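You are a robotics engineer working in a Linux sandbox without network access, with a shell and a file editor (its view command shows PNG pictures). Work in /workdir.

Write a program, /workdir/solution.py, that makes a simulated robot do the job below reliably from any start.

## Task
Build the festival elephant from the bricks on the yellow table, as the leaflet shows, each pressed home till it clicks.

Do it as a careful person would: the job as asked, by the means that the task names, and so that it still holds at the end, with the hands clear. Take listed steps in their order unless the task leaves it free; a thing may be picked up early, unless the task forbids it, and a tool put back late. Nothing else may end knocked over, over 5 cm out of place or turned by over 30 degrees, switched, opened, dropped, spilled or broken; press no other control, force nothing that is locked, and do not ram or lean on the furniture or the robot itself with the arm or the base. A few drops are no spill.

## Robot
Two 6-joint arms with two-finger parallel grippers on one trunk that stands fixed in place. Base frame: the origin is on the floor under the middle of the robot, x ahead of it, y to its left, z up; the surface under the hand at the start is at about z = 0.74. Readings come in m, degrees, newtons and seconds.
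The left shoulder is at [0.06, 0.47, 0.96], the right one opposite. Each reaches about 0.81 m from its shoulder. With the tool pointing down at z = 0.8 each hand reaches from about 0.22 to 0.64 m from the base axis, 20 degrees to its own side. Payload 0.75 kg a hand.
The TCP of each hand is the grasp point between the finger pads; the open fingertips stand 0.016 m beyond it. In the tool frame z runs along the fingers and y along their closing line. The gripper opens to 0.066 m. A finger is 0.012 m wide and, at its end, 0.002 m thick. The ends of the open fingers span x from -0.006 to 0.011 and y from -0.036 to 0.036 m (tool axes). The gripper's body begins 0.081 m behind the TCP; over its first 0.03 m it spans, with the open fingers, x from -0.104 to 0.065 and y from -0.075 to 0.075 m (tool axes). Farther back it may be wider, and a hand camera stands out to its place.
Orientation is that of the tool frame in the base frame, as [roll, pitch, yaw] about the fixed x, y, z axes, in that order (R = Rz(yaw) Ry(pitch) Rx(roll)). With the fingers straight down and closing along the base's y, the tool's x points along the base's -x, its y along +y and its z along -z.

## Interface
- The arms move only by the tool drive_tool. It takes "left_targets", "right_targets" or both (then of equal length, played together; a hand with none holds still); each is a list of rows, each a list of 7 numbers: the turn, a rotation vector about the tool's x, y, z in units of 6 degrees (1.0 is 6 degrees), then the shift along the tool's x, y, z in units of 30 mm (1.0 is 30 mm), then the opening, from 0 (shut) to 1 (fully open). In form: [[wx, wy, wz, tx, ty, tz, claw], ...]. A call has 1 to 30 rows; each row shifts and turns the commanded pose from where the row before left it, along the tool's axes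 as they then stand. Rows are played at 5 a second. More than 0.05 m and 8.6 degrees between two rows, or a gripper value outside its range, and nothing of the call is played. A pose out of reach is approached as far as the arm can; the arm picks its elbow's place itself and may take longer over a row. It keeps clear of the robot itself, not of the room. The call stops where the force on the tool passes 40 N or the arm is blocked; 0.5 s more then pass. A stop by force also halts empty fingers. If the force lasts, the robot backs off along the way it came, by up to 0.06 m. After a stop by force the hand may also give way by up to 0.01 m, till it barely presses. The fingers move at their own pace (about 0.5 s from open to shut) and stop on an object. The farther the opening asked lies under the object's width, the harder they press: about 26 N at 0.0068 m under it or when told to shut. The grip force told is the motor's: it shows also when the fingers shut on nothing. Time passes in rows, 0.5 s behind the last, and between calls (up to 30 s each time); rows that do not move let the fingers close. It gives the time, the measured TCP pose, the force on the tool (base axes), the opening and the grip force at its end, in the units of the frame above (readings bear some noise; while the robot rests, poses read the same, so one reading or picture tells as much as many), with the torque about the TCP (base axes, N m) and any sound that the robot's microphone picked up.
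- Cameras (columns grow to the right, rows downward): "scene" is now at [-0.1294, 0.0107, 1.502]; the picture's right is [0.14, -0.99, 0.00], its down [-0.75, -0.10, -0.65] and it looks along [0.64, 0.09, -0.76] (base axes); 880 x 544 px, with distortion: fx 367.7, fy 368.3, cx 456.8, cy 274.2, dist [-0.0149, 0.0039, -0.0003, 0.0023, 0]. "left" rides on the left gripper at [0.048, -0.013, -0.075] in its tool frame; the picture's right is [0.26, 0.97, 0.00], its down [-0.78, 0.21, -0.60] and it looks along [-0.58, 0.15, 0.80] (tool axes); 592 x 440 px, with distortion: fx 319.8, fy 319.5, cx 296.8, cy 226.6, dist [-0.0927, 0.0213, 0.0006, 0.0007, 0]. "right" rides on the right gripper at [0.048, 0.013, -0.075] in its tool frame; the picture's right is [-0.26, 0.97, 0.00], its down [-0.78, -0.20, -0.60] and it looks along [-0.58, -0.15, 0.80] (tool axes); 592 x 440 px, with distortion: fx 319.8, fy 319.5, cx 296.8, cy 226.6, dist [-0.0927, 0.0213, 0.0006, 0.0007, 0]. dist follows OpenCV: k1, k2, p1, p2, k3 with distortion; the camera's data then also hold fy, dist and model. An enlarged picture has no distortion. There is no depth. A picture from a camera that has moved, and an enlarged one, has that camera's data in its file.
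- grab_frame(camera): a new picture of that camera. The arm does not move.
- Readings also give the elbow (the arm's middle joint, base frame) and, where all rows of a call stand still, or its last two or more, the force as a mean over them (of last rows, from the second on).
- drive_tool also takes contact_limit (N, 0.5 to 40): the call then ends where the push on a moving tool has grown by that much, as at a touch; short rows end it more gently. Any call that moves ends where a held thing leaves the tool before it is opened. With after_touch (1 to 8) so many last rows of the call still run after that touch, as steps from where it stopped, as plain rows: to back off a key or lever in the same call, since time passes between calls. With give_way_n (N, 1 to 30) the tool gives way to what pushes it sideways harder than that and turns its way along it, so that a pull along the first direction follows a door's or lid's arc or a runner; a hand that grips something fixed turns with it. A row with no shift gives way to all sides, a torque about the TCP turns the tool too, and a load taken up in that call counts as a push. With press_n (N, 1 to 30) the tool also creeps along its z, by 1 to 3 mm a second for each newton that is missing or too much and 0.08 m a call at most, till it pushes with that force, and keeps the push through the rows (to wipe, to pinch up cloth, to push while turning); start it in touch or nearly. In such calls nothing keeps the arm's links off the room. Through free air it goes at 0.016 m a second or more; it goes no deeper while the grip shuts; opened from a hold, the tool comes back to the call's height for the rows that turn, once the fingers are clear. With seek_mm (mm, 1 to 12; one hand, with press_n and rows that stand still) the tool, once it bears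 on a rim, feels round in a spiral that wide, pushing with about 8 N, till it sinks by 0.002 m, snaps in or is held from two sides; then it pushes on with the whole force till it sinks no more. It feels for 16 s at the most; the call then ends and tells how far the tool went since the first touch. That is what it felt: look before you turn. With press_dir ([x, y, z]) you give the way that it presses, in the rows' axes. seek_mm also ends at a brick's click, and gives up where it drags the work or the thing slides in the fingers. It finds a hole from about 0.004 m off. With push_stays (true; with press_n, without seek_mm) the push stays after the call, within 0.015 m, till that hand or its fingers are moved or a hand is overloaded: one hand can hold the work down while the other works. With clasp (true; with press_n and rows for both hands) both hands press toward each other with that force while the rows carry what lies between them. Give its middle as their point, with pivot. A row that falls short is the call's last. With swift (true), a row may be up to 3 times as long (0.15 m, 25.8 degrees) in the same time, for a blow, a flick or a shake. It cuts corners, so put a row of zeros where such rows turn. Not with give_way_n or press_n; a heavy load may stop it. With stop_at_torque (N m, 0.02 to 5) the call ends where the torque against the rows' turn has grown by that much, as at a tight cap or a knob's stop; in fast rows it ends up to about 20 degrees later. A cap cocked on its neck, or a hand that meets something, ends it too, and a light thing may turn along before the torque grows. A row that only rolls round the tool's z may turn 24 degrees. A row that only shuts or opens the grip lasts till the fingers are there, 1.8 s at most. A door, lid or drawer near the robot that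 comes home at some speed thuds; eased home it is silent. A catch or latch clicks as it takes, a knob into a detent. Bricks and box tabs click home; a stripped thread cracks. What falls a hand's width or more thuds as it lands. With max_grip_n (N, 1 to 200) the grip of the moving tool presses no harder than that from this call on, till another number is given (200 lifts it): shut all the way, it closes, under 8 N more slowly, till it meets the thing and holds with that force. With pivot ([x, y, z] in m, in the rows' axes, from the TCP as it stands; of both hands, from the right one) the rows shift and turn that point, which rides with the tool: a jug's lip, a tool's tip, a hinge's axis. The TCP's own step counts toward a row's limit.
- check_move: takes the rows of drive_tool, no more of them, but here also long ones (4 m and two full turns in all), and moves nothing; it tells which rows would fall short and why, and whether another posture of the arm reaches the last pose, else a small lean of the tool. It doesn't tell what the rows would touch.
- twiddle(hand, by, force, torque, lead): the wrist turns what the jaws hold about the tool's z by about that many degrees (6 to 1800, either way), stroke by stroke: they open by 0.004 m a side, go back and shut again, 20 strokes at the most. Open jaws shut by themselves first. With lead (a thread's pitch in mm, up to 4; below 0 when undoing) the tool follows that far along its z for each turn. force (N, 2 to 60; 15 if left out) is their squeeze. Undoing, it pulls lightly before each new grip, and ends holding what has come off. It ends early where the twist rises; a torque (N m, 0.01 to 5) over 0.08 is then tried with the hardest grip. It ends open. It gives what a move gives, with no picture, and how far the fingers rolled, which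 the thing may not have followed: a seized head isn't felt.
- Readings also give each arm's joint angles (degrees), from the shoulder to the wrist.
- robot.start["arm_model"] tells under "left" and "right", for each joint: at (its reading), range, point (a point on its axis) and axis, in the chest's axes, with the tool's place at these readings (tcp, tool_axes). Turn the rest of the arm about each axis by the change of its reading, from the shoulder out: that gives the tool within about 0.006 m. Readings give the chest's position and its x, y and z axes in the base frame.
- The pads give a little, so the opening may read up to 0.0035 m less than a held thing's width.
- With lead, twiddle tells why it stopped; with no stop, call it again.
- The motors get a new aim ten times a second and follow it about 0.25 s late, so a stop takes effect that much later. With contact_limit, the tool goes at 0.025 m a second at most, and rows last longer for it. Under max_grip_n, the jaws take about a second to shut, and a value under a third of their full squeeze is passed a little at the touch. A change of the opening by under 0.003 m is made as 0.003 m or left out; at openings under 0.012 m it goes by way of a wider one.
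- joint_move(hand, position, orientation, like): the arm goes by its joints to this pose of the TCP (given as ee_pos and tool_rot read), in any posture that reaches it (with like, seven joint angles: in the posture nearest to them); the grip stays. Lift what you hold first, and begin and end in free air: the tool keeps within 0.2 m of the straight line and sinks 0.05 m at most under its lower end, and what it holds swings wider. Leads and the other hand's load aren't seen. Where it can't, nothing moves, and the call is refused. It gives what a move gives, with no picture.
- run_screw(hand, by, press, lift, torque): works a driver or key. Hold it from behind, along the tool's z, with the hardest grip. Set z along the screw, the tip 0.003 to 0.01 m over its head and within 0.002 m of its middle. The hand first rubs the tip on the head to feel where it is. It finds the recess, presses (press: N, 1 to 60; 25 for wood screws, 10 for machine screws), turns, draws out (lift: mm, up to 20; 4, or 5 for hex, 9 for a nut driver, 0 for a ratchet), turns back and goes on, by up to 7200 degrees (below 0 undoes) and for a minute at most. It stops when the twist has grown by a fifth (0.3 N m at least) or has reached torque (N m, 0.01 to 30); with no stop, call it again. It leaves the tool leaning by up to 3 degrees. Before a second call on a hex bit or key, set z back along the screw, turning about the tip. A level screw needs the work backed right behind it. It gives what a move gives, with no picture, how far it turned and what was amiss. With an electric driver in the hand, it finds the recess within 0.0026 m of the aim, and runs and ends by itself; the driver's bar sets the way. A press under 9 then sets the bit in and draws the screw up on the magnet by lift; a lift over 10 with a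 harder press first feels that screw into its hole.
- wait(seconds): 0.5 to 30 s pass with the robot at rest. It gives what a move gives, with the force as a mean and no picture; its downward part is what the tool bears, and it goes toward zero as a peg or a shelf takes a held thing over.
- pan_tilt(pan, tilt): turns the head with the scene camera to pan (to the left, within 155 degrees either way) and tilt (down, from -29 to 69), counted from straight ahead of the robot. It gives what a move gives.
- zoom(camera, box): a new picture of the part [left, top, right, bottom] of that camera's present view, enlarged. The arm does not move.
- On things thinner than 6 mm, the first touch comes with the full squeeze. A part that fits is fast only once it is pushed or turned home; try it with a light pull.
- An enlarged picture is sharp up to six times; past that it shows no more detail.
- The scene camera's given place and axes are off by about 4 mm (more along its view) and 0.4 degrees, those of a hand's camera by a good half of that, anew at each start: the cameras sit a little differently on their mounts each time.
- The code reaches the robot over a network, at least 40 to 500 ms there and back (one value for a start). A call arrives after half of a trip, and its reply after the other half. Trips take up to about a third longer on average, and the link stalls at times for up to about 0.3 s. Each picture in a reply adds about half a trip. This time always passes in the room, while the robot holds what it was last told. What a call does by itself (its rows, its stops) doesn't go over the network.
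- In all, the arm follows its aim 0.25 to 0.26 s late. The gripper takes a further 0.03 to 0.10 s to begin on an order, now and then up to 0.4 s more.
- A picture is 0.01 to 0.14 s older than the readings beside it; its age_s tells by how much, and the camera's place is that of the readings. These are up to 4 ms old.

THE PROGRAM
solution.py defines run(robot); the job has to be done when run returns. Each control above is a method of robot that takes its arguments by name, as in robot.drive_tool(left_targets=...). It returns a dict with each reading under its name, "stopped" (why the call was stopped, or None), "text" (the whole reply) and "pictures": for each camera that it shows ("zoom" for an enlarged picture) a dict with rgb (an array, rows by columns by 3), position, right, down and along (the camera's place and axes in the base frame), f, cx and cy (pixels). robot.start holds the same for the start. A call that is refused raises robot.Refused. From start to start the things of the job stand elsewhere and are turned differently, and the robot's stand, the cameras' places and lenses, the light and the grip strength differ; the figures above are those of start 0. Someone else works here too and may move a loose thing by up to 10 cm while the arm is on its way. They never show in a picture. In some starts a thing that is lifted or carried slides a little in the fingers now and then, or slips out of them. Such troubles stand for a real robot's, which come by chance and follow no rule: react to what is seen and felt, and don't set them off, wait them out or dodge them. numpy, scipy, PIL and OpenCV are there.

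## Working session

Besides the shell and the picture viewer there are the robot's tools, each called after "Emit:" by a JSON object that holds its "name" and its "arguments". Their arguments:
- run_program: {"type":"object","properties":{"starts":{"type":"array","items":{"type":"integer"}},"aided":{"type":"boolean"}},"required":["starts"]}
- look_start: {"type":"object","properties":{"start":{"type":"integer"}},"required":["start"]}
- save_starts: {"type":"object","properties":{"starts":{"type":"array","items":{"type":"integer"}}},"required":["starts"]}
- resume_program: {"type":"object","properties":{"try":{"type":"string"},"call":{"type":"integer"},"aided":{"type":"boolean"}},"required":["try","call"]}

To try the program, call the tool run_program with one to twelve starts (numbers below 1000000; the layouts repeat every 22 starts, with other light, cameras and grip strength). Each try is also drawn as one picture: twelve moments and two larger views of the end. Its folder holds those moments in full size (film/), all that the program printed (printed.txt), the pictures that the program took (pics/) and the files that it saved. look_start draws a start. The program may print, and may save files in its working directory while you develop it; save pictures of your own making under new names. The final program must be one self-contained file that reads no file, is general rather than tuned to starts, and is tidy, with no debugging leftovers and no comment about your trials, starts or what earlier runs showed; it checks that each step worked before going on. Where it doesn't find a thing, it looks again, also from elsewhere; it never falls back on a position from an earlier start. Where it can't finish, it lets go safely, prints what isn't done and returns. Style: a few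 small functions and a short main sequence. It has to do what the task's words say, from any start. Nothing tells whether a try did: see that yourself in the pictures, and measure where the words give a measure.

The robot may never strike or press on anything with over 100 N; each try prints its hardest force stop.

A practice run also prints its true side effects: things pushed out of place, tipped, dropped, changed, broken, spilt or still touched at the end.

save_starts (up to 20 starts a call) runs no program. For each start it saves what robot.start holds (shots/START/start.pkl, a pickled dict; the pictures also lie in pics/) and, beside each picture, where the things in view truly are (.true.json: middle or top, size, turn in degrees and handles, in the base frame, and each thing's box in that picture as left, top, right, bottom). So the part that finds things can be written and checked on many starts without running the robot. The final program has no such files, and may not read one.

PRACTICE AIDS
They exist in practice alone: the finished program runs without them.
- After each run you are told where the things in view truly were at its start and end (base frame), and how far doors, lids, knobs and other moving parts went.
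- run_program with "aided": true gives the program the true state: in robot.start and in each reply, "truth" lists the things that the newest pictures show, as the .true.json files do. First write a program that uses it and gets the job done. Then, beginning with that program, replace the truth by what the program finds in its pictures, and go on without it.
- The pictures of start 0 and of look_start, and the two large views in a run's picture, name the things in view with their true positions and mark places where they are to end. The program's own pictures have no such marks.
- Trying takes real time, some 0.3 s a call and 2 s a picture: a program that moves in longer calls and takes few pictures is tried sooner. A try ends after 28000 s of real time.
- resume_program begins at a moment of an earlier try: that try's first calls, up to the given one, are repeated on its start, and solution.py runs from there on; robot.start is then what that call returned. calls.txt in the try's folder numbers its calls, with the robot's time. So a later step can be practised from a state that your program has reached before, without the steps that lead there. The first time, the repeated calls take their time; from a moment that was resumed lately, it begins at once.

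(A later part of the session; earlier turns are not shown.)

```bash
cd /workdir; ls; ls dev; wc -l dev/*.py; ls runs/030_start4 runs/030_start4/pics
```

```text
build.sh
dev
mk.sh
mont.py
pics
res.py
runs
shots
solution.py
start0
summ.py
_extra.py
act.py
arm.py
arm2.py
arms.py
base0.py
dbg.py
dbg2.py
e1.py
e10.py
e11.py
e2.py
e3.py
e3lib.py
e4.py
e5.py
e6.py
e7.py
e8.py
e9.py
ed.py
err17.pkl
head.py
keep.pkl
kin.py
leaf.pkl
plan.py
plot.py
r1.py
r2.py
r3.py
r4.py
r5.py
r6.py
replay.py
see.py
sim.py
sol_v1_debug.py
survey.py
t1.py
t10.py
t11.py
t12.py
t13.py
t14.py
t15.py
t2.py
t20.py
t21.py
t22.py
t23.py
t3.py
t30.py
t31.py
t4.py
t5.py
t6.py
t7.py
t8.py
t9.py
util.py
vis.py
vis0.py
vis1.py
    19 dev/_extra.py
   397 dev/act.py
    70 dev/arm.py
   144 dev/arm2.py
   231 dev/arms.py
    37 dev/base0.py
    10 dev/dbg.py
    22 dev/dbg2.py
    28 dev/e1.py
    15 dev/e10.py
    27 dev/e11.py
    24 dev/e2.py
    41 dev/e3.py
    19 dev/e3lib.py
    20 dev/e4.py
    28 dev/e5.py
    15 dev/e6.py
    11 dev/e7.py
    23 dev/e8.py
    12 dev/e9.py
     4 dev/ed.py
   169 dev/head.py
    22 dev/kin.py
   152 dev/plan.py
    14 dev/plot.py
    12 dev/r1.py
     3 dev/r2.py
    17 dev/r3.py
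    18 dev/r4.py
    10 dev/r5.py
     8 dev/r6.py
    10 dev/replay.py
   219 dev/see.py
    73 dev/sim.py
  1149 dev/sol_v1_debug.py
   193 dev/survey.py
    25 dev/t1.py
    23 dev/t10.py
    21 dev/t11.py
    18 dev/t12.py
    14 dev/t13.py
    18 dev/t14.py
    16 dev/t15.py
    17 dev/t2.py
    40 dev/t20.py
     8 dev/t21.py
    12 dev/t22.py
    33 dev/t23.py
    30 dev/t3.py
    13 dev/t30.py
    12 dev/t31.py
     6 dev/t4.py
     8 dev/t5.py
    22 dev/t6.py
    20 dev/t7.py
    19 dev/t8.py
    14 dev/t9.py
    28 dev/util.py
   259 dev/vis.py
    46 dev/vis0.py
   213 dev/vis1.py
  4201 total
runs/030_start4:
calls.txt
film
film.png
log.txt
pics
printed.txt
solution.py

runs/030_start4/pics:
325_scene.json
325_scene.png
326_zoom.json
326_zoom.png
327_zoom.json
327_zoom.png
328_zoom.json
328_zoom.png
329_zoom.json
329_zoom.png
330_zoom.json
330_zoom.png
331_zoom.json
331_zoom.png
332_zoom.json
332_zoom.png
333_zoom.json
333_zoom.png
335_left.json
335_left.png
337_left.json
337_left.png
339_left.json
339_left.png
342_left.json
342_left.png
344_left.json
344_left.png
```

```bash
cd /workdir/dev; cat head.py see.py
```

```text
"""Builds the festival elephant from the loose bricks on the table."""
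from collections import Counter, namedtuple
from contextlib import suppress
from itertools import product

import cv2
import numpy as np
from numpy.linalg import inv, norm
from scipy.spatial import ConvexHull
from scipy.spatial.transform import Rotation as Rot

TABLE = 0.74
PITCH, HIGH, PLATE_H, LIP, GAP = 0.016, 0.0192, 0.0064, 0.0068, 0.0002
STUD, R_OUT, R_IN = 0.0043, 0.00465, 0.0029


# ---------------------------------------------------------------- poses

def frame(p=(0, 0, 0), R=np.eye(3)):
    T = np.eye(4)
    T[:3, :3], T[:3, 3] = R, p
    return T


def turn(x, y, z):
    return frame(R=Rot.from_rotvec([x, y, z], degrees=True).as_matrix())


def flat(x, y, z, yaw=0.0):
    return frame((x, y, z)) @ turn(0, 0, yaw)


def raised(T, dz):
    return frame((0, 0, dz)) @ T


def carry(T, P):
    return P @ T[:3, :3].T + T[:3, 3]


def twist(T):
    return np.r_[Rot.from_matrix(T[:3, :3]).as_rotvec(), T[:3, 3]]


def untwist(v):
    return frame(v[3:], Rot.from_rotvec(v[:3]).as_matrix())


def gap(A, B):
    """The turn and the shift from A to B, along the base's axes."""
    return np.r_[Rot.from_matrix(B[:3, :3] @ A[:3, :3].T).as_rotvec(), (B - A)[:3, 3]]


def apart(A, B):
    v = twist(inv(A) @ B)
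    return norm(v[3:]), np.degrees(norm(v[:3]))


def bearing(v):
    return np.degrees(np.arctan2(v[1], v[0]))


def wrap(angle):
    return (angle + 180) % 360 - 180


def hull(points):
    return np.unique(ConvexHull(points).equations.round(6), axis=0)


def box(xs, ys, zs):
    return np.array([(x, y, z) for x in xs for y in ys for z in zs])


def hidden(eye, P, solids, margin=0.0):
    """Which of the points lie behind one of the convex solids."""
    out = np.zeros(P.shape[:-1], bool)
    for H in solids:
        start = H[:, :3] @ eye + H[:, 3] - margin
        rate = (P - eye) @ H[:, :3].T
        t = -start / np.where(abs(rate) < 1e-12, 1e-12, rate)
        out |= np.where(rate < 0, t, 0).max(-1) < np.minimum(np.where(rate >= 0, t, 1).min(-1), 1)
    return out


# ---------------------------------------------------------------- bricks and leaflet

def circle(c, r, n):
    a = (np.arange(n) + 0.5) * 2 * np.pi / n
    d = np.c_[np.cos(a), np.sin(a), 0 * a]
    return np.c_[c + r * d, -d[:, 1], d[:, 0], 0 * a]


def segment(a, b):
    n = max(2, int(norm(b - a) / 0.0016))
    t = np.linspace(0, 1, n + 2)[1:-1, None]
    return np.c_[a + t * (b - a), np.tile((b - a) / norm(b - a), (n, 1))]


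class Part:
    """A brick: its studs, its corners and points with tangents along its edges. The origin is under its middle."""

    def __init__(self, name, nx, ny, form='box', high=HIGH):
        self.name, self.colour, self.form, self.high = name, name.split()[0], form, high
        a, b = self.half = np.array([nx, ny]) * PITCH / 2 - GAP
        self.period = 360 if form == 'slope' else 90 if nx == ny else 180
        self.studs = np.array([[(i - (nx - 1) / 2) * PITCH, (j - (ny - 1) / 2) * PITCH, high + STUD]
                               for i in range(1 if form == 'slope' else nx) for j in range(ny)])
        if form == 'round':
            self.lines = np.vstack([circle((0, 0, z), a, 56) for z in (0, high)])
            self.corners = self.lines[::4, :3]
        else:
            side = [(-a, 0), (a, 0)] + ([(a, LIP), (0, high)] if form == 'slope' else [(a, high)]) + [(-a, high)]
            u, v = (np.array([[x, y, z] for x, z in side]) for y in (-b, b))
            pairs = [*zip(u, v), *zip(u, np.roll(u, 1, 0)), *zip(v, np.roll(v, 1, 0))]
            self.lines = np.vstack([segment(*p) for p in pairs])
            self.corners = np.vstack([u, v])
        self.rings = np.vstack([circle(s, r, 12) for s in self.studs for r in (R_IN, R_OUT)])
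        points = np.vstack([self.corners] + [s + box((-0.004, 0.004), (-0.004, 0.004), (0,)) for s in self.studs])
        self.envelope = points[ConvexHull(points).vertices]
        self.model = Model([(self, np.eye(4))])


class Model:
    """Parts that are joined, as the cameras see them."""

    def __init__(self, placed):
        self.placed, self.main = placed, placed[0][0]
        edges = [np.c_[carry(T, E[:, :3]), E[:, 3:] @ T[:3, :3].T] for p, T in placed for E in (p.lines, p.rings)]
        self.ring = np.concatenate([np.full(len(E), i % 2 == 1) for i, E in enumerate(edges)])
        self.owner = np.concatenate([np.full(len(E), i // 2) for i, E in enumerate(edges)])
        self.points, self.tangents = np.hsplit(np.vstack(edges), 2)
        self.solids = [hull(carry(T, p.corners)) for p, T in placed]
        self.studs = np.vstack([carry(T, p.studs) for p, T in placed])

    def seen(self, eye):
        P = self.points
        ok = ~hidden(eye, P, self.solids, -0.0002)
        for z in np.unique(self.studs[:, 2].round(5)):
            S = self.studs[abs(self.studs[:, 2] - z) < 1e-4, :2]
            for level in (z - 0.0003, z - STUD / 2):
                i = np.flatnonzero(ok & (P[:, 2] < level) & (eye[2] > level))
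                Q = P[i, :2] + (eye - P[i])[:, :2] * ((level - P[i, 2]) / (eye[2] - P[i, 2]))[:, None]
                ok[i] = (((Q[:, None] - S) ** 2).sum(-1) > (R_OUT + 0.0003) ** 2).all(1)
        return ok

    def bulk(self, T):
        return [carry(T @ S, p.envelope) for p, S in self.placed]


def slot(column, level, yaw=0):
    return flat((column - 4.5) * PITCH, 0, PLATE_H + level * HIGH, yaw)


PLATE = Part('green plate', 10, 6, high=PLATE_H)
LEG, SLOPE = Part('grey 2x2', 2, 2), Part('grey slope', 2, 2, 'slope')
Step = namedtuple('Step', 'part slot away')  # away: the free side along the plate, where a neighbour abuts
LEAFLET = [Step(LEG, slot(1.5, 0), 0),
           Step(LEG, slot(5.5, 0), 0),
           Step(Part('grey 2x6', 6, 2), slot(3.5, 1), 0),
           Step(SLOPE, slot(8.5, 0), 0),
           Step(Part('grey 1x2', 1, 2), slot(8, 1), 0),
           Step(Part('red 2x4', 4, 2), slot(2.5, 2), 0),
           Step(Part('grey 2x4', 4, 2), slot(6.5, 2), 1),
           Step(Part('pink 2x4', 4, 2), slot(5.5, 3, 90), 0),
           Step(SLOPE, slot(7.5, 3), 1),
           Step(Part('blue 2x2', 2, 2), slot(2.5, 3), 0),
           Step(Part('orange round', 2, 2, 'round'), slot(2.5, 4), 0)]
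STAGES = [Model([(PLATE, np.eye(4))] + [s[:2] for s in LEAFLET[:n]]) for n in range(len(LEAFLET) + 1)]


# ---------------------------------------------------------------- fitting models to pictures

TINTS = {'table': (0.08, -0.45), 'grey': (0.0, 0.0), 'pink': (0.45, 0.2), 'red': (1.15, -0.05),
         'orange': (0.65, -0.9), 'blue': (-0.55, 0.6), 'green': (-0.8, -0.5)}
TINT = {name: i for i, name in enumerate(TINTS)}
# How far a fit may stray from its guess: three turns (radians) and three shifts (m).
ON_TABLE = np.array([0.01, 0.01, 1, 0.1, 0.1, 0.003])
LOOSE = np.array([0.07, 0.07, 1, 0.1, 0.1, 0.01])
NEAR = np.array([0.05, 0.05, 0.05, 0.004, 0.004, 0.004])
Fit = namedtuple('Fit', 'quality pose')


def best(fits):
    return max(fits, key=lambda fit: fit.quality)


def camera(pic):
    return frame(pic['position'], Rot.from_matrix(np.c_[pic['right'], pic['down'], pic['along']]).as_matrix())


def chroma(log):
    return log[..., [0, 2]] - log[..., 1:2]


def tints(log):
    return ((chroma(log)[..., None, :] - np.array(list(TINTS.values()), np.float32)) ** 2).sum(-1).argmin(-1)


class View:
    """A picture with its camera, white-balanced on the table. Blockers are solids that hide parts of it."""

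    def __init__(self, pic, blockers=(), correction=np.eye(4)):
        self.rgb, self.blockers = pic['rgb'], list(blockers)
        self.f, self.c = np.array([pic['f'], pic.get('fy', pic['f'])]), np.array([pic['cx'], pic['cy']])
        self.dist = np.array(pic.get('dist', np.zeros(5)), float)
        self.eye, self.inverse = (correction @ camera(pic))[:3, 3], inv(correction @ camera(pic))
        self.log = cv2.GaussianBlur(np.log(self.rgb.astype(np.float32) + 25), (0, 0), 0.8)
        few = self.log[::8, ::8]
        table = few[tints(few) == TINT['table']]
        if len(table) > 200:
            self.log[..., [0, 2]] -= np.median(chroma(table), 0) - TINTS['table']

    def project(self, P):
        Q = carry(self.inverse, P)
        z = np.maximum(Q[..., 2], 1e-3)
        x, y = np.clip(Q[..., 0] / z, -2, 2), np.clip(Q[..., 1] / z, -2, 2)
        k1, k2, p1, p2, _ = self.dist
        r = x * x + y * y
        k = 1 + k1 * r + k2 * r * r
        return np.stack([x * k + 2 * p1 * x * y + p2 * (r + 2 * x * x),
                         y * k + p1 * (r + 2 * y * y) + 2 * p2 * x * y], -1) * self.f + self.c

    def inside(self, uv, margin=3):
        return ((uv > margin) & (uv < np.array(self.rgb.shape[1::-1]) - 1 - margin)).all(-1)

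    def shows(self, P, margin=3):
        return self.inside(self.project(P), margin) & ~hidden(self.eye, P, self.blockers)

    def sample(self, uv):
        uv = uv.astype(np.float32)
        return cv2.remap(self.log, uv[..., 0], uv[..., 1], cv2.INTER_LINEAR, borderMode=cv2.BORDER_REPLICATE)


def visible(view, model, T):
    return np.flatnonzero(model.seen(carry(inv(T), view.eye)) & view.shows(carry(T, model.points)))


def outline(view, model, T, i):
    P = carry(T, model.points[i])
    uv = view.project(P)
    t = view.project(P + model.tangents[i] @ T[:3, :3].T * 1e-4) - uv
    t /= norm(t, axis=1, keepdims=True) + 1e-12
    return P, uv, t, np.c_[-t[:, 1], t[:, 0]]


def support(view, uv, t, n):
    """From -1 to 1: whether the picture has an edge along t at these points."""
    across, along = (((view.sample(uv + d) - view.sample(uv - d)) ** 2).sum(-1) for d in (n, t))
    return (across - along) / (across + along + 0.004)


def quality(view, model, T, only=None):
    """From 0 to 1: how well the picture bears out the visible edges and stud rims (of one part only, if given)."""
    i = visible(view, model, T)
    i = i if only is None else i[model.owner[i] == only]
    if len(i) < 12:
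        return 0.0
    _, uv, t, n = outline(view, model, T, i)
    s = support(view, uv[None], t, n)[0]
    return np.mean([s[k].sum() / (k.sum() + 5) for k in (model.ring[i], ~model.ring[i])])


def solve(view, T, P, n, off, weight, prior, sigma):
    """One robust Gauss-Newton step: the model's points P are to move by off pixels along n."""
    uv = view.project(carry(T, P))
    J = np.stack([((view.project(carry(T @ untwist(d), P)) - uv) * n).sum(1) / 1e-5 for d in np.eye(6) * 1e-5], 1)
    pull = -twist(inv(prior) @ T) / sigma ** 2
    w = weight
    for _ in range(4):
        step = np.linalg.solve(J.T * w @ J + np.diag(sigma ** -2.0), J.T * w @ off + pull)
        r = abs(off - J @ step)
        w = weight / (1 + (r / max(0.35, 1.5 * np.median(r))) ** 2) ** 2
    return T @ untwist(step)


def refine(view, model, T, prior, sigma, reaches=(0.002, 0.0015, 0.001, 0.0007, 0.0007)):
    """Pull the model's edges onto the picture's."""
    ticks = np.linspace(-1, 1, 17)
    for k, reach in enumerate(reaches):
        if k % 2 == 0:
            i = visible(view, model, T)
        if len(i) < 12:
            break
        P, uv, _, n = outline(view, model, T, i)
        span = np.maximum(np.where(model.ring[i], 0.0007, reach) * view.f[0] / norm(P - view.eye, axis=1), 1.2)
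        at = uv[:, None] + (ticks * span[:, None])[..., None] * n[:, None]
        g = norm(view.sample(at + 0.7 * n[:, None]) - view.sample(at - 0.7 * n[:, None]), axis=-1)
        peak = (g[:, 1:-1] >= g[:, :-2]) & (g[:, 1:-1] > g[:, 2:])
        j = (np.minimum(g[:, 1:-1], 0.3) * peak * (1 - 0.5 * ticks[1:-1] ** 2)).argmax(1) + 1
        r = np.arange(len(i))
        a, b, c = g[r, j - 1], g[r, j], g[r, j + 1]
        off = (ticks[j] + np.clip(0.5 * (a - c) / (a - 2 * b + c - 1e-9), -1, 1) / 8) * span
        T = solve(view, T, model.points[i], n, off, 0.5 * peak[r, j - 1] * b * b / (b * b + 0.06 ** 2), prior, sigma)
    return Fit(quality(view, model, T), T)


def plane_grid(half, res):
    ticks = np.arange(-round(half / res), round(half / res) + 1) * res
    return np.stack(np.meshgrid(ticks, ticks, [0.0]), -1)[:, :, 0]


def stud_map(view, G, colour, res):
    """How much each point of the grid G looks like the top of a stud of this colour; zero off the peaks."""
    uv = view.project(G)
    log = view.sample(uv)
    grey = cv2.GaussianBlur(log.mean(2), (0, 0), 0.6)
    gx, gy = cv2.Sobel(grey, cv2.CV_32F, 1, 0) / 8, cv2.Sobel(grey, cv2.CV_32F, 0, 1) / 8
    scale = (view.inside(uv) / (np.hypot(gx, gy) + 0.015)).astype(np.float32)
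    K = plane_grid(0.006, res)
    r = norm(K, axis=-1) + 1e-9
    inner, outer = (np.exp(-((r - x) / 0.0005) ** 2) for x in (R_IN, R_OUT))
    w = (0.65 * inner / inner.sum() - 0.35 * outer / outer.sum()) / r
    S = cv2.filter2D(gx * scale, -1, w * K[..., 0]) + cv2.filter2D(gy * scale, -1, w * K[..., 1])
    S = np.maximum(S, -0.7 * S)
    S *= (S == cv2.dilate(S, np.ones((15, 15)))) & (S > 0.42)
    allowed = [TINT[colour], TINT['grey']] + [TINT['table']] * (colour == 'grey')
    S[S > 0] *= np.isin(tints(cv2.blur(log, (15, 15))[S > 0]), allowed)
    return S


def stud_matches(S, shown, part, span, yaws, res):
    """Shifts and turns that lay the part's studs on peaks of S and none beside them, the best first."""
    wide = (0.0015 + 0.015 * norm(part.half)) / res
    D = cv2.GaussianBlur(S, (0, 0), wide)[::2, ::2] * 2 * np.pi * wide ** 2
    studs = part.studs[:, :2]
    beside = np.vstack([studs + d for d in PITCH * np.array([(1, 0), (-1, 0), (0, 1), (0, -1)])])
    beside = np.unique(beside[norm(beside[:, None] - studs, axis=2).min(1) > 0.001].round(4), axis=0)
    n, c, found = int(span / res / 2), len(D) // 2, []
    for yaw in yaws:
        total = 0
        for image, points in (((D - 0.15) * shown, studs), (-D, beside)):
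            for dx, dy in np.rint(points @ turn(0, 0, yaw)[:2, :2].T / res / 2).astype(int):
                total = total + image[c + dy - n:c + dy + n + 1, c + dx - n:c + dx + n + 1]
        peaks = (total == cv2.dilate(total, np.ones((9, 9)))) & (total > max(0.3, 0.6 * total.max()))
        found += [(total[a, b], (b - n) * 2 * res, (a - n) * 2 * res, yaw) for a, b in np.argwhere(peaks)]
    used = []
    for _, x, y, yaw in sorted(found, reverse=True):
        if not any(np.hypot(x - a, y - b) < 0.007 and abs(wrap(yaw - c)) < 30 for a, b, c in used):
            used.append((x, y, yaw))
            yield x, y, yaw


def search(view, model, guess, span, yaws, sigma, tries=4, res=0.0005):
    """The best fit near the guess: match the studs over shifts and turns, then refine on the edges."""
    part = model.main
    G = carry(guess @ flat(0, 0, part.studs[0, 2]), plane_grid(span + norm(part.half) + PITCH, res))
    S = stud_map(view, G, part.colour, res)
    peaks, fits = view.project(G[S > 0]), [Fit(0.0, guess)]
    for _, (x, y, yaw) in zip(range(tries), stud_matches(S, view.shows(G[::2, ::2], 10), part, span, yaws, res)):
        T, prior = guess @ flat(x, y, 0, yaw), guess @ turn(0, 0, yaw)
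        for gate in (0.004, 0.003, 0.002):
            uv = view.project(carry(T, part.studs))
            d = norm(uv[:, None] - peaks, axis=2)
            k = np.flatnonzero(d.min(1) < gate * view.f[0] / norm(T[:3, 3] - view.eye))
            if len(k):
                T = solve(view, T, np.repeat(part.studs[k], 2, 0), np.tile(np.eye(2), (len(k), 1)),
                          (peaks[d.argmin(1)] - uv)[k].ravel(), np.ones(2 * len(k)), prior, sigma)
        fits.append(refine(view, model, T, prior, sigma))
    return best(fits)


def track(view, model, guess, reach, sigma, tries=2, res=0.0006):
    """The best fit near a close guess: shift all its visible edges over the picture, then refine."""
    i = visible(view, model, guess)
    fits = [Fit(quality(view, model, guess), guess), refine(view, model, guess, guess, sigma)]
    if len(i) > 12:
        P, _, t, n = outline(view, model, guess, i[::len(i) // 300 + 1])
        shifts = plane_grid(reach, res)
        score = support(view, view.project(P + shifts.reshape(-1, 1, 3) @ guess[:3, :3].T), t, n).mean(1)
        score = cv2.GaussianBlur(score.reshape(shifts.shape[:2]), (0, 0), 1)
        peaks = score == cv2.dilate(score, np.ones((5, 5)))
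        for shift in shifts[peaks][np.argsort(-score[peaks])][:tries]:
            fits.append(refine(view, model, guess @ frame(shift), guess, sigma))
    return best(fits)


def locate(view, model, guess, reach):
    """The best fit within reach of the guess, where a near one counts for more. While it is poor, slants are tried."""
    fits = []
    for slant in ((0, 0), (1.5, 0), (-1.5, 0), (0, 1.5), (0, -1.5), (6, 0), (-6, 0), (0, 6), (0, -6)):
        fits.append(track(view, model, guess @ turn(*slant, 0), 0.008, LOOSE))
        if norm(slant) != 1.5:
            fits.append(search(view, model, guess @ turn(*slant, 0), reach, range(-12, 13, 2), LOOSE, 4))
        top = max(fits, key=lambda fit: fit.quality - 0.06 * (norm((fit.pose - guess)[:2, 3]) > 0.009))
        if top.quality > 0.74:
            break
    return track(view, model, top.pose, 0.003, LOOSE)
```

```bash
cd /workdir/dev; cat survey.py arms.py
```

```text
# ---------------------------------------------------------------- surveying the table

CELL, CORNER = 0.002, np.array([0.17, -0.70])
GRID = np.stack(np.meshgrid(np.arange(0.17, 0.90, CELL), np.arange(-0.70, 0.70, CELL), [TABLE]), -1)[:, :, 0]
PLATFORM = hull(box((-0.3, 0.187), (-0.8, 0.8), (0.775, 0.832)))
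RANDOM = np.random.default_rng(0)
Brick = namedtuple('Brick', 'part pose')


def cell(P):
    """The rows and columns of the table's cells under these points."""
    return tuple(np.clip(np.rint((P[..., :2] - CORNER) / CELL).astype(int), 0, np.array(GRID.shape[1::-1]) - 1).T[::-1])


def disk(diameter):
    return cv2.getStructuringElement(cv2.MORPH_ELLIPSE, (int(diameter / CELL) | 1,) * 2)


def opened(mask, diameter):
    return cv2.morphologyEx(mask.astype(np.uint8), cv2.MORPH_OPEN, disk(diameter)) > 0


def grown(mask, by):
    return cv2.dilate(mask.astype(np.uint8), disk(2 * by)) > 0


def blobs(mask, least):
    """The mask's connected regions of at least this area, the largest first."""
    n, labels, stats, _ = cv2.connectedComponentsWithStats(mask.astype(np.uint8))
    area = stats[1:, 4] * CELL ** 2
    return [labels == i + 1 for i in np.argsort(-area) if area[i] >= least]


def footprint(bodies, eye=None):
    """The cells of the table under these convex bodies, or behind them as seen from the eye."""
    mask = np.zeros(GRID.shape[:2], np.uint8)
    for P in bodies:
        if eye is not None:
            P = eye + (P - eye) * (eye[2] - TABLE) / np.maximum(eye[2] - P[:, 2:], 0.01)
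        cv2.fillConvexPoly(mask, cv2.convexHull(np.rint((P[:, :2] - CORNER) / CELL).astype(np.int32)), 1)
    return mask > 0


def mosaic(tiles, res=0.0006):
    """Enlarged pictures from one place, joined to one picture that looks straight down."""
    eye = np.array(tiles[0]['position'])
    far, left = GRID[-1, -1, :2]
    pic = dict(position=eye, right=[0, -1, 0], down=[-1, 0, 0], along=[0, 0, -1], f=(eye[2] - TABLE) / res,
               cx=(left - eye[1]) / res, cy=(far - eye[0]) / res)
    size = int((left - CORNER[1]) / res), int((far - CORNER[0]) / res)

    def matrix(p):
        return np.array([[p['f'], 0, p['cx']], [0, p['f'], p['cy']], [0, 0, 1]]) @ [p['right'], p['down'], p['along']]

    rgb = np.zeros(size[::-1] + (3,), np.uint8)
    for tile in tiles:
        H = matrix(pic) @ inv(matrix(tile))
        core = np.pad(np.ones(np.array(tile['rgb'].shape[:2]) - 6, np.uint8), 3)
        cv2.copyTo(cv2.warpPerspective(tile['rgb'], H, size, flags=cv2.INTER_CUBIC),
                   cv2.warpPerspective(core, H, size, flags=cv2.INTER_NEAREST), rgb)
    return View(dict(pic, rgb=rgb), [PLATFORM])


def overview(robot):
    whole = View(robot.grab_frame(camera='scene')['pictures']['scene'])
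    size = np.array(whole.rgb.shape[1::-1])
    uv = whole.project(GRID[::len(GRID) - 1, ::GRID.shape[1] - 1].reshape(-1, 3))
    low, high = np.maximum(uv.min(0), 0), np.minimum(uv.max(0), size)
    count = np.array([4, 2])
    tile = size * min(1, ((high - low) / count / size).max() * 1.06)
    xs, ys = (np.linspace(low[i], high[i] - tile[i], count[i]) for i in (0, 1))
    return mosaic([robot.zoom(camera='scene', box=[int(v) for v in (x, y, x + tile[0], y + tile[1])])['pictures']['zoom']
                   for y in ys for x in xs])


def level(T):
    return flat(*T[:2, 3], TABLE, bearing(T[:, 0]))


def prism(cells, high, lean=0.0):
    P = cv2.convexHull(cells[:, :2].astype(np.float32))[:, 0]
    return hull(np.vstack([np.c_[P + (z * lean, 0), np.full(len(P), TABLE + z)] for z in (0, high)]))


class Survey:
    """What one view shows on the table: the plate with its bricks, the loose bricks and what else stands there."""

    def __init__(self, view, built, sigma=ON_TABLE, doubt=0):
        self.view, self.built, self.sigma, self.stage, self.doubt = view, built, sigma, STAGES[built], doubt
        log = cv2.GaussianBlur(view.sample(view.project(GRID)), (3, 3), 0.6)
        self.tint, self.shown = tints(log), view.shows(GRID) & (GRID[..., 0] < 0.86)
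        hue = chroma(np.log(np.maximum(np.exp(log) - 23, 1)))
        yellow = self.shown & (self.tint == TINT['table'])
        hue -= np.median(hue[yellow], 0) if yellow.any() else 0
        self.bare = opened(self.shown & (abs(hue - (0, -0.1)) < (0.15, 0.2)).all(-1), 0.006)
        self.tint[yellow] = TINT['grey']
        self.plate = self.find_plate()
        work = [] if self.plate is None else self.stage.bulk(self.plate)
        rest = ~self.bare & ~grown(footprint(work, view.eye), 0.003)
        self.large = rest & grown(opened(rest | (GRID[..., 0] > 0.86), 0.08), 0.014)
        things = self.shown & ~self.bare & ~self.large & (self.tint != TINT['green'])
        self.bricks, self.unknown = self.find_bricks(things & ~grown(footprint(work[1:], view.eye), 0.003))

    def find_plate(self):
        fits = [Fit(0.45, None)]
        for blob in blobs(grown(opened(self.tint == TINT['green'], 0.006), 0.02), 0.006)[:3]:
            (x, y), _, angle = cv2.minAreaRect(GRID[blob][:, :2].astype(np.float32))
            yaws = [a + b for a in range(-16, 17, 2) for b in range(0, 360 if self.built else 180, 90)]
            fits.append(search(self.view, self.stage, flat(x, y, TABLE, angle), 0.035, yaws, self.sigma, 6))
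            if fits[-1].quality > 0.7:
                break
        self.plate_quality = best(fits).quality  #DBG
        return None if best(fits).pose is None else level(best(fits).pose)

    def explain(self, blob):
        """The upright brick that accounts best for the blob, with the cells that it covers."""
        cells = GRID[blob]
        middle = (cells.min(0) + cells.max(0)) / 2
        middle += (self.view.eye - middle) * 0.012 / (self.view.eye[2] - TABLE)
        span = np.clip(np.ptp(cells, axis=0).max() / 2 - 0.005, 0.02, 0.1)
        share = np.bincount(self.tint[blob], minlength=len(TINTS)) / blob.sum()
        options = []
        for part in {step.part.name: step.part for step in LEAFLET[self.built:]}.values():
            if share[TINT[part.colour]] > 0.15 and 0.3 * 4 * part.half.prod() < blob.sum() * CELL ** 2:
                fit = search(self.view, part.model, flat(*middle[:2], TABLE), span, range(0, part.period, 5), self.sigma, 2)
                cover = footprint(part.model.bulk(fit.pose), self.view.eye) & self.shown
                filled, shared = (cover & ~self.bare).sum() / (cover.sum() + 1), (cover & blob).sum()
                if fit.quality > 0.45 and filled > 0.65 and shared > 0.4 * cover.sum():
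                    options.append((fit.quality + filled + shared / blob.sum(), Brick(part, level(fit.pose)), cover))
                    DEBUG.append((part.name, round(fit.quality, 2), round(filled, 2), round(options[-1][0], 2), fit.pose[:2, 3].round(3)))  #DBG
        return max(options, key=lambda option: option[0])[1:] if options else (None, blob)

    def find_bricks(self, things):
        bricks, unknown = [], []
        while found := blobs(things := opened(things, 0.01), 0.0003):
            brick, cover = self.explain(found[0])
            bricks += [brick] if brick and not self.over_plate(brick.pose) else []
            unknown += [] if brick else [cover]
            things &= ~grown(cover, 0.002)
        return bricks, unknown

    def over_plate(self, T):
        return self.plate is not None and (abs((inv(self.plate) @ T)[:2, 3]) < PLATE.half + 0.006).all()

    def missing(self):
        """The parts still to be built in that are not seen on the table."""
        return Counter(step.part for step in LEAFLET[self.built:]) - Counter(b.part for b in self.bricks)

    def whim(self):
        """A random cost, so that after setbacks other ways are tried."""
        return RANDOM.uniform(0, 0.4 * self.doubt)

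    def summit(self, margin):
        return max(P[:, 2].max() for P in self.stage.bulk(self.plate) + [np.array([[0, 0, TABLE + HIGH + STUD]])]) + margin

    def obstacles(self, *but):
        """Convex solids for all that a hand has to keep clear of, but these bricks or the plate. The leaflet leans back."""
        bodies = [P for b in self.bricks if not any(b is x for x in but) for P in b.part.model.bulk(b.pose)]
        bodies += self.stage.bulk(self.plate)[any(x is self.plate for x in but):]
        standing = blobs(self.large & self.shown & (GRID[..., 0] > 0.5), 0.001)
        return Solids([PLATFORM] + [hull(P) for P in bodies] + [prism(GRID[b], 0.035) for b in self.unknown]
                      + [prism(GRID[b], 0.3, 0.18) for b in standing])

    def spacing(self, but=None, avoid=False):
        """For each cell, how far it is from anything but bare table."""
        free = self.bare.copy()
        if but is not None:
            free |= grown(footprint(but.part.model.bulk(but.pose), self.view.eye), 0.004) & self.shown
        free &= ~footprint([P for b in self.bricks if b is not but for P in b.part.model.bulk(b.pose)]) & ~np.array(avoid)
        return cv2.distanceTransform(np.pad(free, 1).astype(np.uint8), cv2.DIST_L2, 5)[1:-1, 1:-1] * CELL


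def find_stray(view, stage, plate, parts):
    """One of these parts that lies loose on the plate or on its bricks; None if none is seen."""
    found, solids = [(0.6, None)], Solids(stage.solids)
    for part, z in product(parts, np.unique(stage.studs[:, 2].round(4))):
        fit = search(view, part.model, plate @ flat(0, 0, z - 0.002), 0.085, range(0, part.period, 5), LOOSE)
        core = carry(inv(plate) @ fit.pose, part.studs * (1, 1, 0.4))
        log('   stray', part.name, z, round(fit.quality, 2), solids.distance(core).min().round(3)) if fit.quality > 0.5 else 0  #DBG
        if solids.distance(core).min() > 0.002:
            found.append((fit.quality, Brick(part, fit.pose)))
    return max(found, key=lambda f: f[0])[1]


class Solids:
    def __init__(self, hulls):
        self.planes, self.first = np.vstack(hulls), np.cumsum([0] + [len(H) for H in hulls[:-1]])

    def distance(self, P):
        return np.maximum.reduceat(P @ self.planes[:, :3].T + self.planes[:, 3], self.first, axis=1).min(1)
DEBUG=[]  #DBG


# ---------------------------------------------------------------- arms

DOWN = frame(R=np.diag([-1.0, 1.0, -1.0]))
OPEN = 0.066
JOINTS, SIX = [0, 1, 3, 4, 5, 6], np.arange(6)
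# Degrees by which each joint comes to rest above its command, after turning down and after turning up.
LAG = np.array([[0.12, 1.9, 0.9, 0.2, 0.1, 0.2], [-0.12, 0.25, 0.0, -0.2, -0.1, -0.2]])
NOISE = np.array([0.012, 0.012, 0.015, 0.003, 0.003, 0.002])  # of a sighting against the survey
STIFFNESS = np.array([1.05, 4.6, 4.0, 0.7, 1.7, 0.7])  # N m per degree


class Setback(Exception):
    """A step has not worked; the table has to be looked over again."""


class Chain:
    """The kinematics of one arm, in degrees and in the base frame. Its bias: six joint offsets (radians) and a shift."""

    def __init__(self, start, hand):
        m = start['arm_model'][hand]
        chest = frame(start['chest position'], np.array(start['chest axes']).T)
        self.at, self.range = np.array(m['at'])[JOINTS], np.array(m['range'])[JOINTS]
        self.points = carry(chest, np.array(m['point'])[JOINTS])
        self.axes = np.array(m['axis'])[JOINTS] @ chest[:3, :3].T
        self.axes /= norm(self.axes, axis=1, keepdims=True)
        self.tool = chest @ frame(m['tcp'], Rot.from_matrix(np.array(m['tool_axes']).T).as_matrix())
        self.wrist, self.bias = carry(inv(self.tool), self.points[4]), np.zeros(9)

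    @property
    def shoulder(self):
        return self.points[1] + self.bias[6:]

    def links(self, q):
        T, angles = [frame(self.bias[6:])], np.radians(q - self.at) + self.bias[:6]
        for p, R in zip(self.points, Rot.from_rotvec(self.axes * angles[:, None]).as_matrix()):
            T.append(T[-1] @ frame(p - R @ p, R))
        return np.array(T[1:])

    def forward(self, q):
        return self.links(q)[-1] @ self.tool

    def jacobian(self, q):
        """The tool's turn and shift for a radian of each joint."""
        L = self.links(q)
        axes = np.einsum('nij,nj->ni', L[:, :3, :3], self.axes)
        points = np.einsum('nij,nj->ni', L[:, :3, :3], self.points) + L[:, :3, 3]
        return np.c_[axes, np.cross(axes, (L[-1] @ self.tool)[:3, 3] - points)].T

    def stretch(self, T):
        return norm(carry(T, self.wrist) - self.shoulder)

    def within(self, T, stretch):
        out = carry(T, self.wrist) - self.shoulder
        return frame(out * min(0, stretch / norm(out) - 1)) @ T

    def joints(self, T, q=None):
        """The joint angles for the pose, or for one as near to it as the arm's length allows."""
        T = self.within(T, 0.595)
        if q is None:
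            out = carry(T, self.wrist) - self.shoulder
            q = np.array([-bearing(out), 25, 60, 0, 70, wrap(bearing(T[:, 1]) - 90 - bearing(out))])
        for _ in range(30):
            step = np.degrees(np.linalg.lstsq(self.jacobian(q), gap(self.forward(q), T), rcond=1e-3)[0])
            q = q + step * min(1, 20 / (abs(step).max() + 1e-9))
            if abs(step).max() < 1e-3:
                break
        return np.r_[q[:5], wrap(q[5])]

    def reaches(self, T, stretch=0.572, bend=15):
        """Whether the pose is reached with at most this stretch of the arm and at least this bend of the wrist."""
        if not 0.2 < self.stretch(T) < stretch:
            return False
        q = self.joints(T)
        return (abs(q - self.range.mean(1)) < np.ptp(self.range, axis=1) / 2 - (5, 1.5, 5, 100, 5, 15)).all() and q[4] > bend


def finger_solids(tool, width):
    return [hull(carry(tool, np.vstack([box((-0.008, 0.008), (width / 2 - 0.001, width / 2 + 0.004), (0.018,)),
                                        box((-0.024, 0.024), (width / 2 - 0.001, width / 2 + 0.036), (-0.062,))]) * (1, s, 1)))
            for s in (-1, 1)]


def hand_points(width):
    """Points on the fingers and points on the rest of the hand, in the tool's frame."""
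    fingers = [box(np.array([-1, 0, 1]) * (0.006 + 0.018 * t), np.array([-1, 1]) * (width / 2 + 0.002 + 0.021 * t),
                   (0.018 - 0.068 * t,)) for t in np.linspace(0, 1.3, 12)]
    body = [box((-0.025, 0.025), np.linspace(-0.076, 0.076, 7), (-0.077, -0.1)),
            box((0.04, 0.062), (-0.025, 0, 0.025), (-0.065, -0.085)),
            box((-0.108, -0.085, -0.06), (-0.022, 0, 0.022), (-0.087, -0.11)),
            box((-0.035, 0.035), (-0.03, 0, 0.03), (-0.13, -0.16, -0.2))]
    return np.vstack(fingers), np.vstack(body)


def clearance(tool, width, solids):
    """How far the hand stays from the solids and its body from the table, less an allowance for its wobble."""
    fingers, body = hand_points(width)
    P = np.vstack([fingers, body])
    return min((solids.distance(carry(tool, P)) - 0.06 * norm(P, axis=1)).min(), carry(tool, body)[:, 2].min() - TABLE - 0.01)


class Arm:
    """One arm. The robot reads and is commanded by the chain of its motors; the true chain is learned from pictures."""

    def __init__(self, robot, hand):
        self.robot, self.hand, self.motors, self.chain = robot, hand, Chain(robot.start, hand), Chain(robot.start, hand)
        self.opening, self.lag, self.clicks, self.surprised = OPEN, LAG.copy(), 0, False
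        usual = self.motors.joints(flat(0.42, self.motors.shoulder[1] / 2, 0.8) @ DOWN)
        self.equations = [np.c_[np.diag(1 / np.radians([3, 2, 2, 6, 3, 3])), np.zeros((6, 4))],
                          np.c_[self.motors.jacobian(usual)[3:], np.eye(3), np.zeros(3)] / 0.008]
        self.read(robot.start)
        self.aim, self.mount = self.q, inv(self.pose) @ camera(robot.start['pictures'][hand])

    def read(self, reply):
        h = self.hand
        told = frame(reply[h + '_ee_pos'], Rot.from_euler('xyz', reply[h + '_tool_rot'], degrees=True).as_matrix())
        self.q = self.motors.joints(told, np.array(reply[h + '_joint angles'])[JOINTS])
        self.width, self.force = reply[h + '_width'], np.array(reply[h + '_force'])
        self.clicks += 'click' in str(reply.get('heard'))
        if reply['stopped']:
            self.aim = self.q
            raise Setback(f"the {h} hand was stopped: {reply['stopped']}")

    @property
    def pose(self):
        return self.chain.forward(self.q)

    def calibrate(self, seen, known):
        """Learn from where a thing is seen and where it is known to be; returns the seen pose, corrected.

        The thing may have been moved, so a wide gap is only believed when it shows again after a new survey."""
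        self.surprised = norm((seen - known)[:3, 3]) > 0.013 and not self.surprised
        if self.surprised:
            raise Setback('a thing seems to have moved')
        J, relative = self.chain.jacobian(self.q), inv(self.pose) @ seen
        A = np.c_[np.r_[J[:3], J[3:] + np.cross(J[:3].T, (seen - self.pose)[:3, 3]).T], np.eye(6)[:, 3:]]
        self.equations.append(np.c_[A, gap(seen, known) + A @ self.chain.bias] / NOISE[:, None])
        E = np.vstack(self.equations)
        weight = np.ones(len(E))
        for _ in range(6):
            self.chain.bias = np.linalg.solve(E[:, :9].T * weight @ E[:, :9], E[:, :9].T * weight @ E[:, 9])
            weight[9:] = 1 / (1 + (E[9:, :9] @ self.chain.bias - E[9:, 9]) ** 2 / 4)
        log('  bias', np.degrees(self.chain.bias[:6]).round(1), (self.chain.bias[6:] * 1000).round(1)) if len(self.equations) % 6 == 3 else 0  #DBG
        return self.pose @ relative

    def drive(self, rows, **how):
        rows = [[float(v) for v in row] + [float(self.opening / OPEN)] for row in rows]
        self.read(self.robot.drive_tool(**{self.hand + '_targets': rows}, **how))

    def command(self, q):
        q = np.clip(q, *(self.motors.range + (0.5, -0.5)).T)
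        T = self.motors.forward(q)
        reply = self.robot.joint_move(hand=self.hand, position=T[:3, 3].tolist(), like=np.insert(q, 2, 0).tolist(),
                                      orientation=Rot.from_matrix(T[:3, :3]).as_euler('xyz', degrees=True).tolist())
        self.aim = q
        self.read(reply)

    def step(self, goal, gain=0.0):
        """A short move to these joint angles. Each joint is led by its lag, which is learned with this gain."""
        moves, way = abs(goal - self.q) > 0.04, (goal > self.q).astype(int)
        self.command(np.where(moves, goal - self.lag[way, SIX], self.aim))
        self.lag[way, SIX] += gain * moves * np.clip(self.q - goal, -0.7, 0.7)

    def move(self, T):
        self.step(self.chain.joints(T, self.q))

    def approach(self, T, back, gain):
        """Come to the pose from one that is shifted by back, with every joint turning, which repeats most closely."""
        goal = self.chain.joints(T, self.q)
        off = self.chain.joints(frame(back) @ T, goal) - goal
        off = np.where(abs(off) > 0.02, np.sign(off), -1) * np.maximum(abs(off), (0.35, 0.4, 0.4, 0.5, 0.4, 0.5))
        self.command(goal + off - self.lag[(off > 0).astype(int), SIX])
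        self.step(goal, gain)

    def path(self, a, b):
        """Joint angles from a to b, bent so that the tool's height changes evenly."""
        A, B = self.chain.forward(a), self.chain.forward(b)
        n = int(max(apart(A, B)[0] / 0.025, abs(b - a).max() / 6, apart(A, B)[1] / 6, (A - B)[2, 3] / 0.013)) + 1
        for t in np.arange(1, n + 1) / n:
            q = a + t * (b - a)
            T = self.chain.forward(q)
            yield self.chain.joints(raised(T, A[2, 3] + t * (B - A)[2, 3] - T[2, 3]), q)

    def glide(self, *poses):
        """A long move through these poses."""
        rows, q, aim = [], self.q, self.aim
        for T in poses:
            for goal in self.path(q, self.chain.joints(T)):
                ahead = np.where(abs(goal - q) > 0.04, goal - LAG[(goal > q).astype(int), SIX], aim)
                shift, angle = apart(self.motors.forward(aim), self.motors.forward(ahead))
                n = int(max(shift / 0.046, angle / 8)) + 1
                steps = [self.motors.forward(aim + (ahead - aim) * i / n) for i in range(n + 1)]
                rows += [twist(inv(A) @ B) / np.repeat([np.radians(6), 0.03], 3) for A, B in zip(steps, steps[1:])]
                q, aim = goal, ahead
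        for i in range(0, len(rows), 30):
            self.drive(rows[i:i + 30])
        self.aim = aim

    def cross(self, T, height):
        """Rise to this height of the tool, go over to the pose and come down on it."""
        self.glide(*[raised(P, max(0, height - P[2, 3])) for P in (self.pose, T)], T)

    def push(self):
        """Press straight down, harder and harder, till a click is heard or the force is high. Yields after each rise."""
        clicks, lead = self.clicks, -self.chain.jacobian(self.q)[5] / STIFFNESS
        rest = np.where([0, 1, 1, 0, 0, 0], self.q - LAG[1], self.aim)
        for force in range(7, 56, 6):
            self.command(rest + lead * force)
            log('press', force, self.force)  #DBG
            if self.clicks > clicks or self.force[2] > 33:
                break
            yield force
        self.command(self.q - LAG.mean(0))

    def grip(self, opening):
        self.opening = min(opening, OPEN)
        self.drive([np.zeros(6)] * 2)

    def park(self):
        q = self.chain.joints(flat(0.30, self.chain.shoulder[1], 1.05) @ DOWN)
        if abs(q - self.q).max() > 5:
            if self.pose[2, 3] < 0.92:
                self.glide(raised(self.pose, 0.94 - self.pose[2, 3]))
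            self.command(q)

    def look(self):
        pic = self.robot.grab_frame(camera=self.hand)['pictures'][self.hand]
        told = camera(pic) @ inv(self.mount)
        self.q = self.motors.joints(told, self.q)
        return View(pic, finger_solids(self.pose, self.width), self.pose @ inv(told))
```

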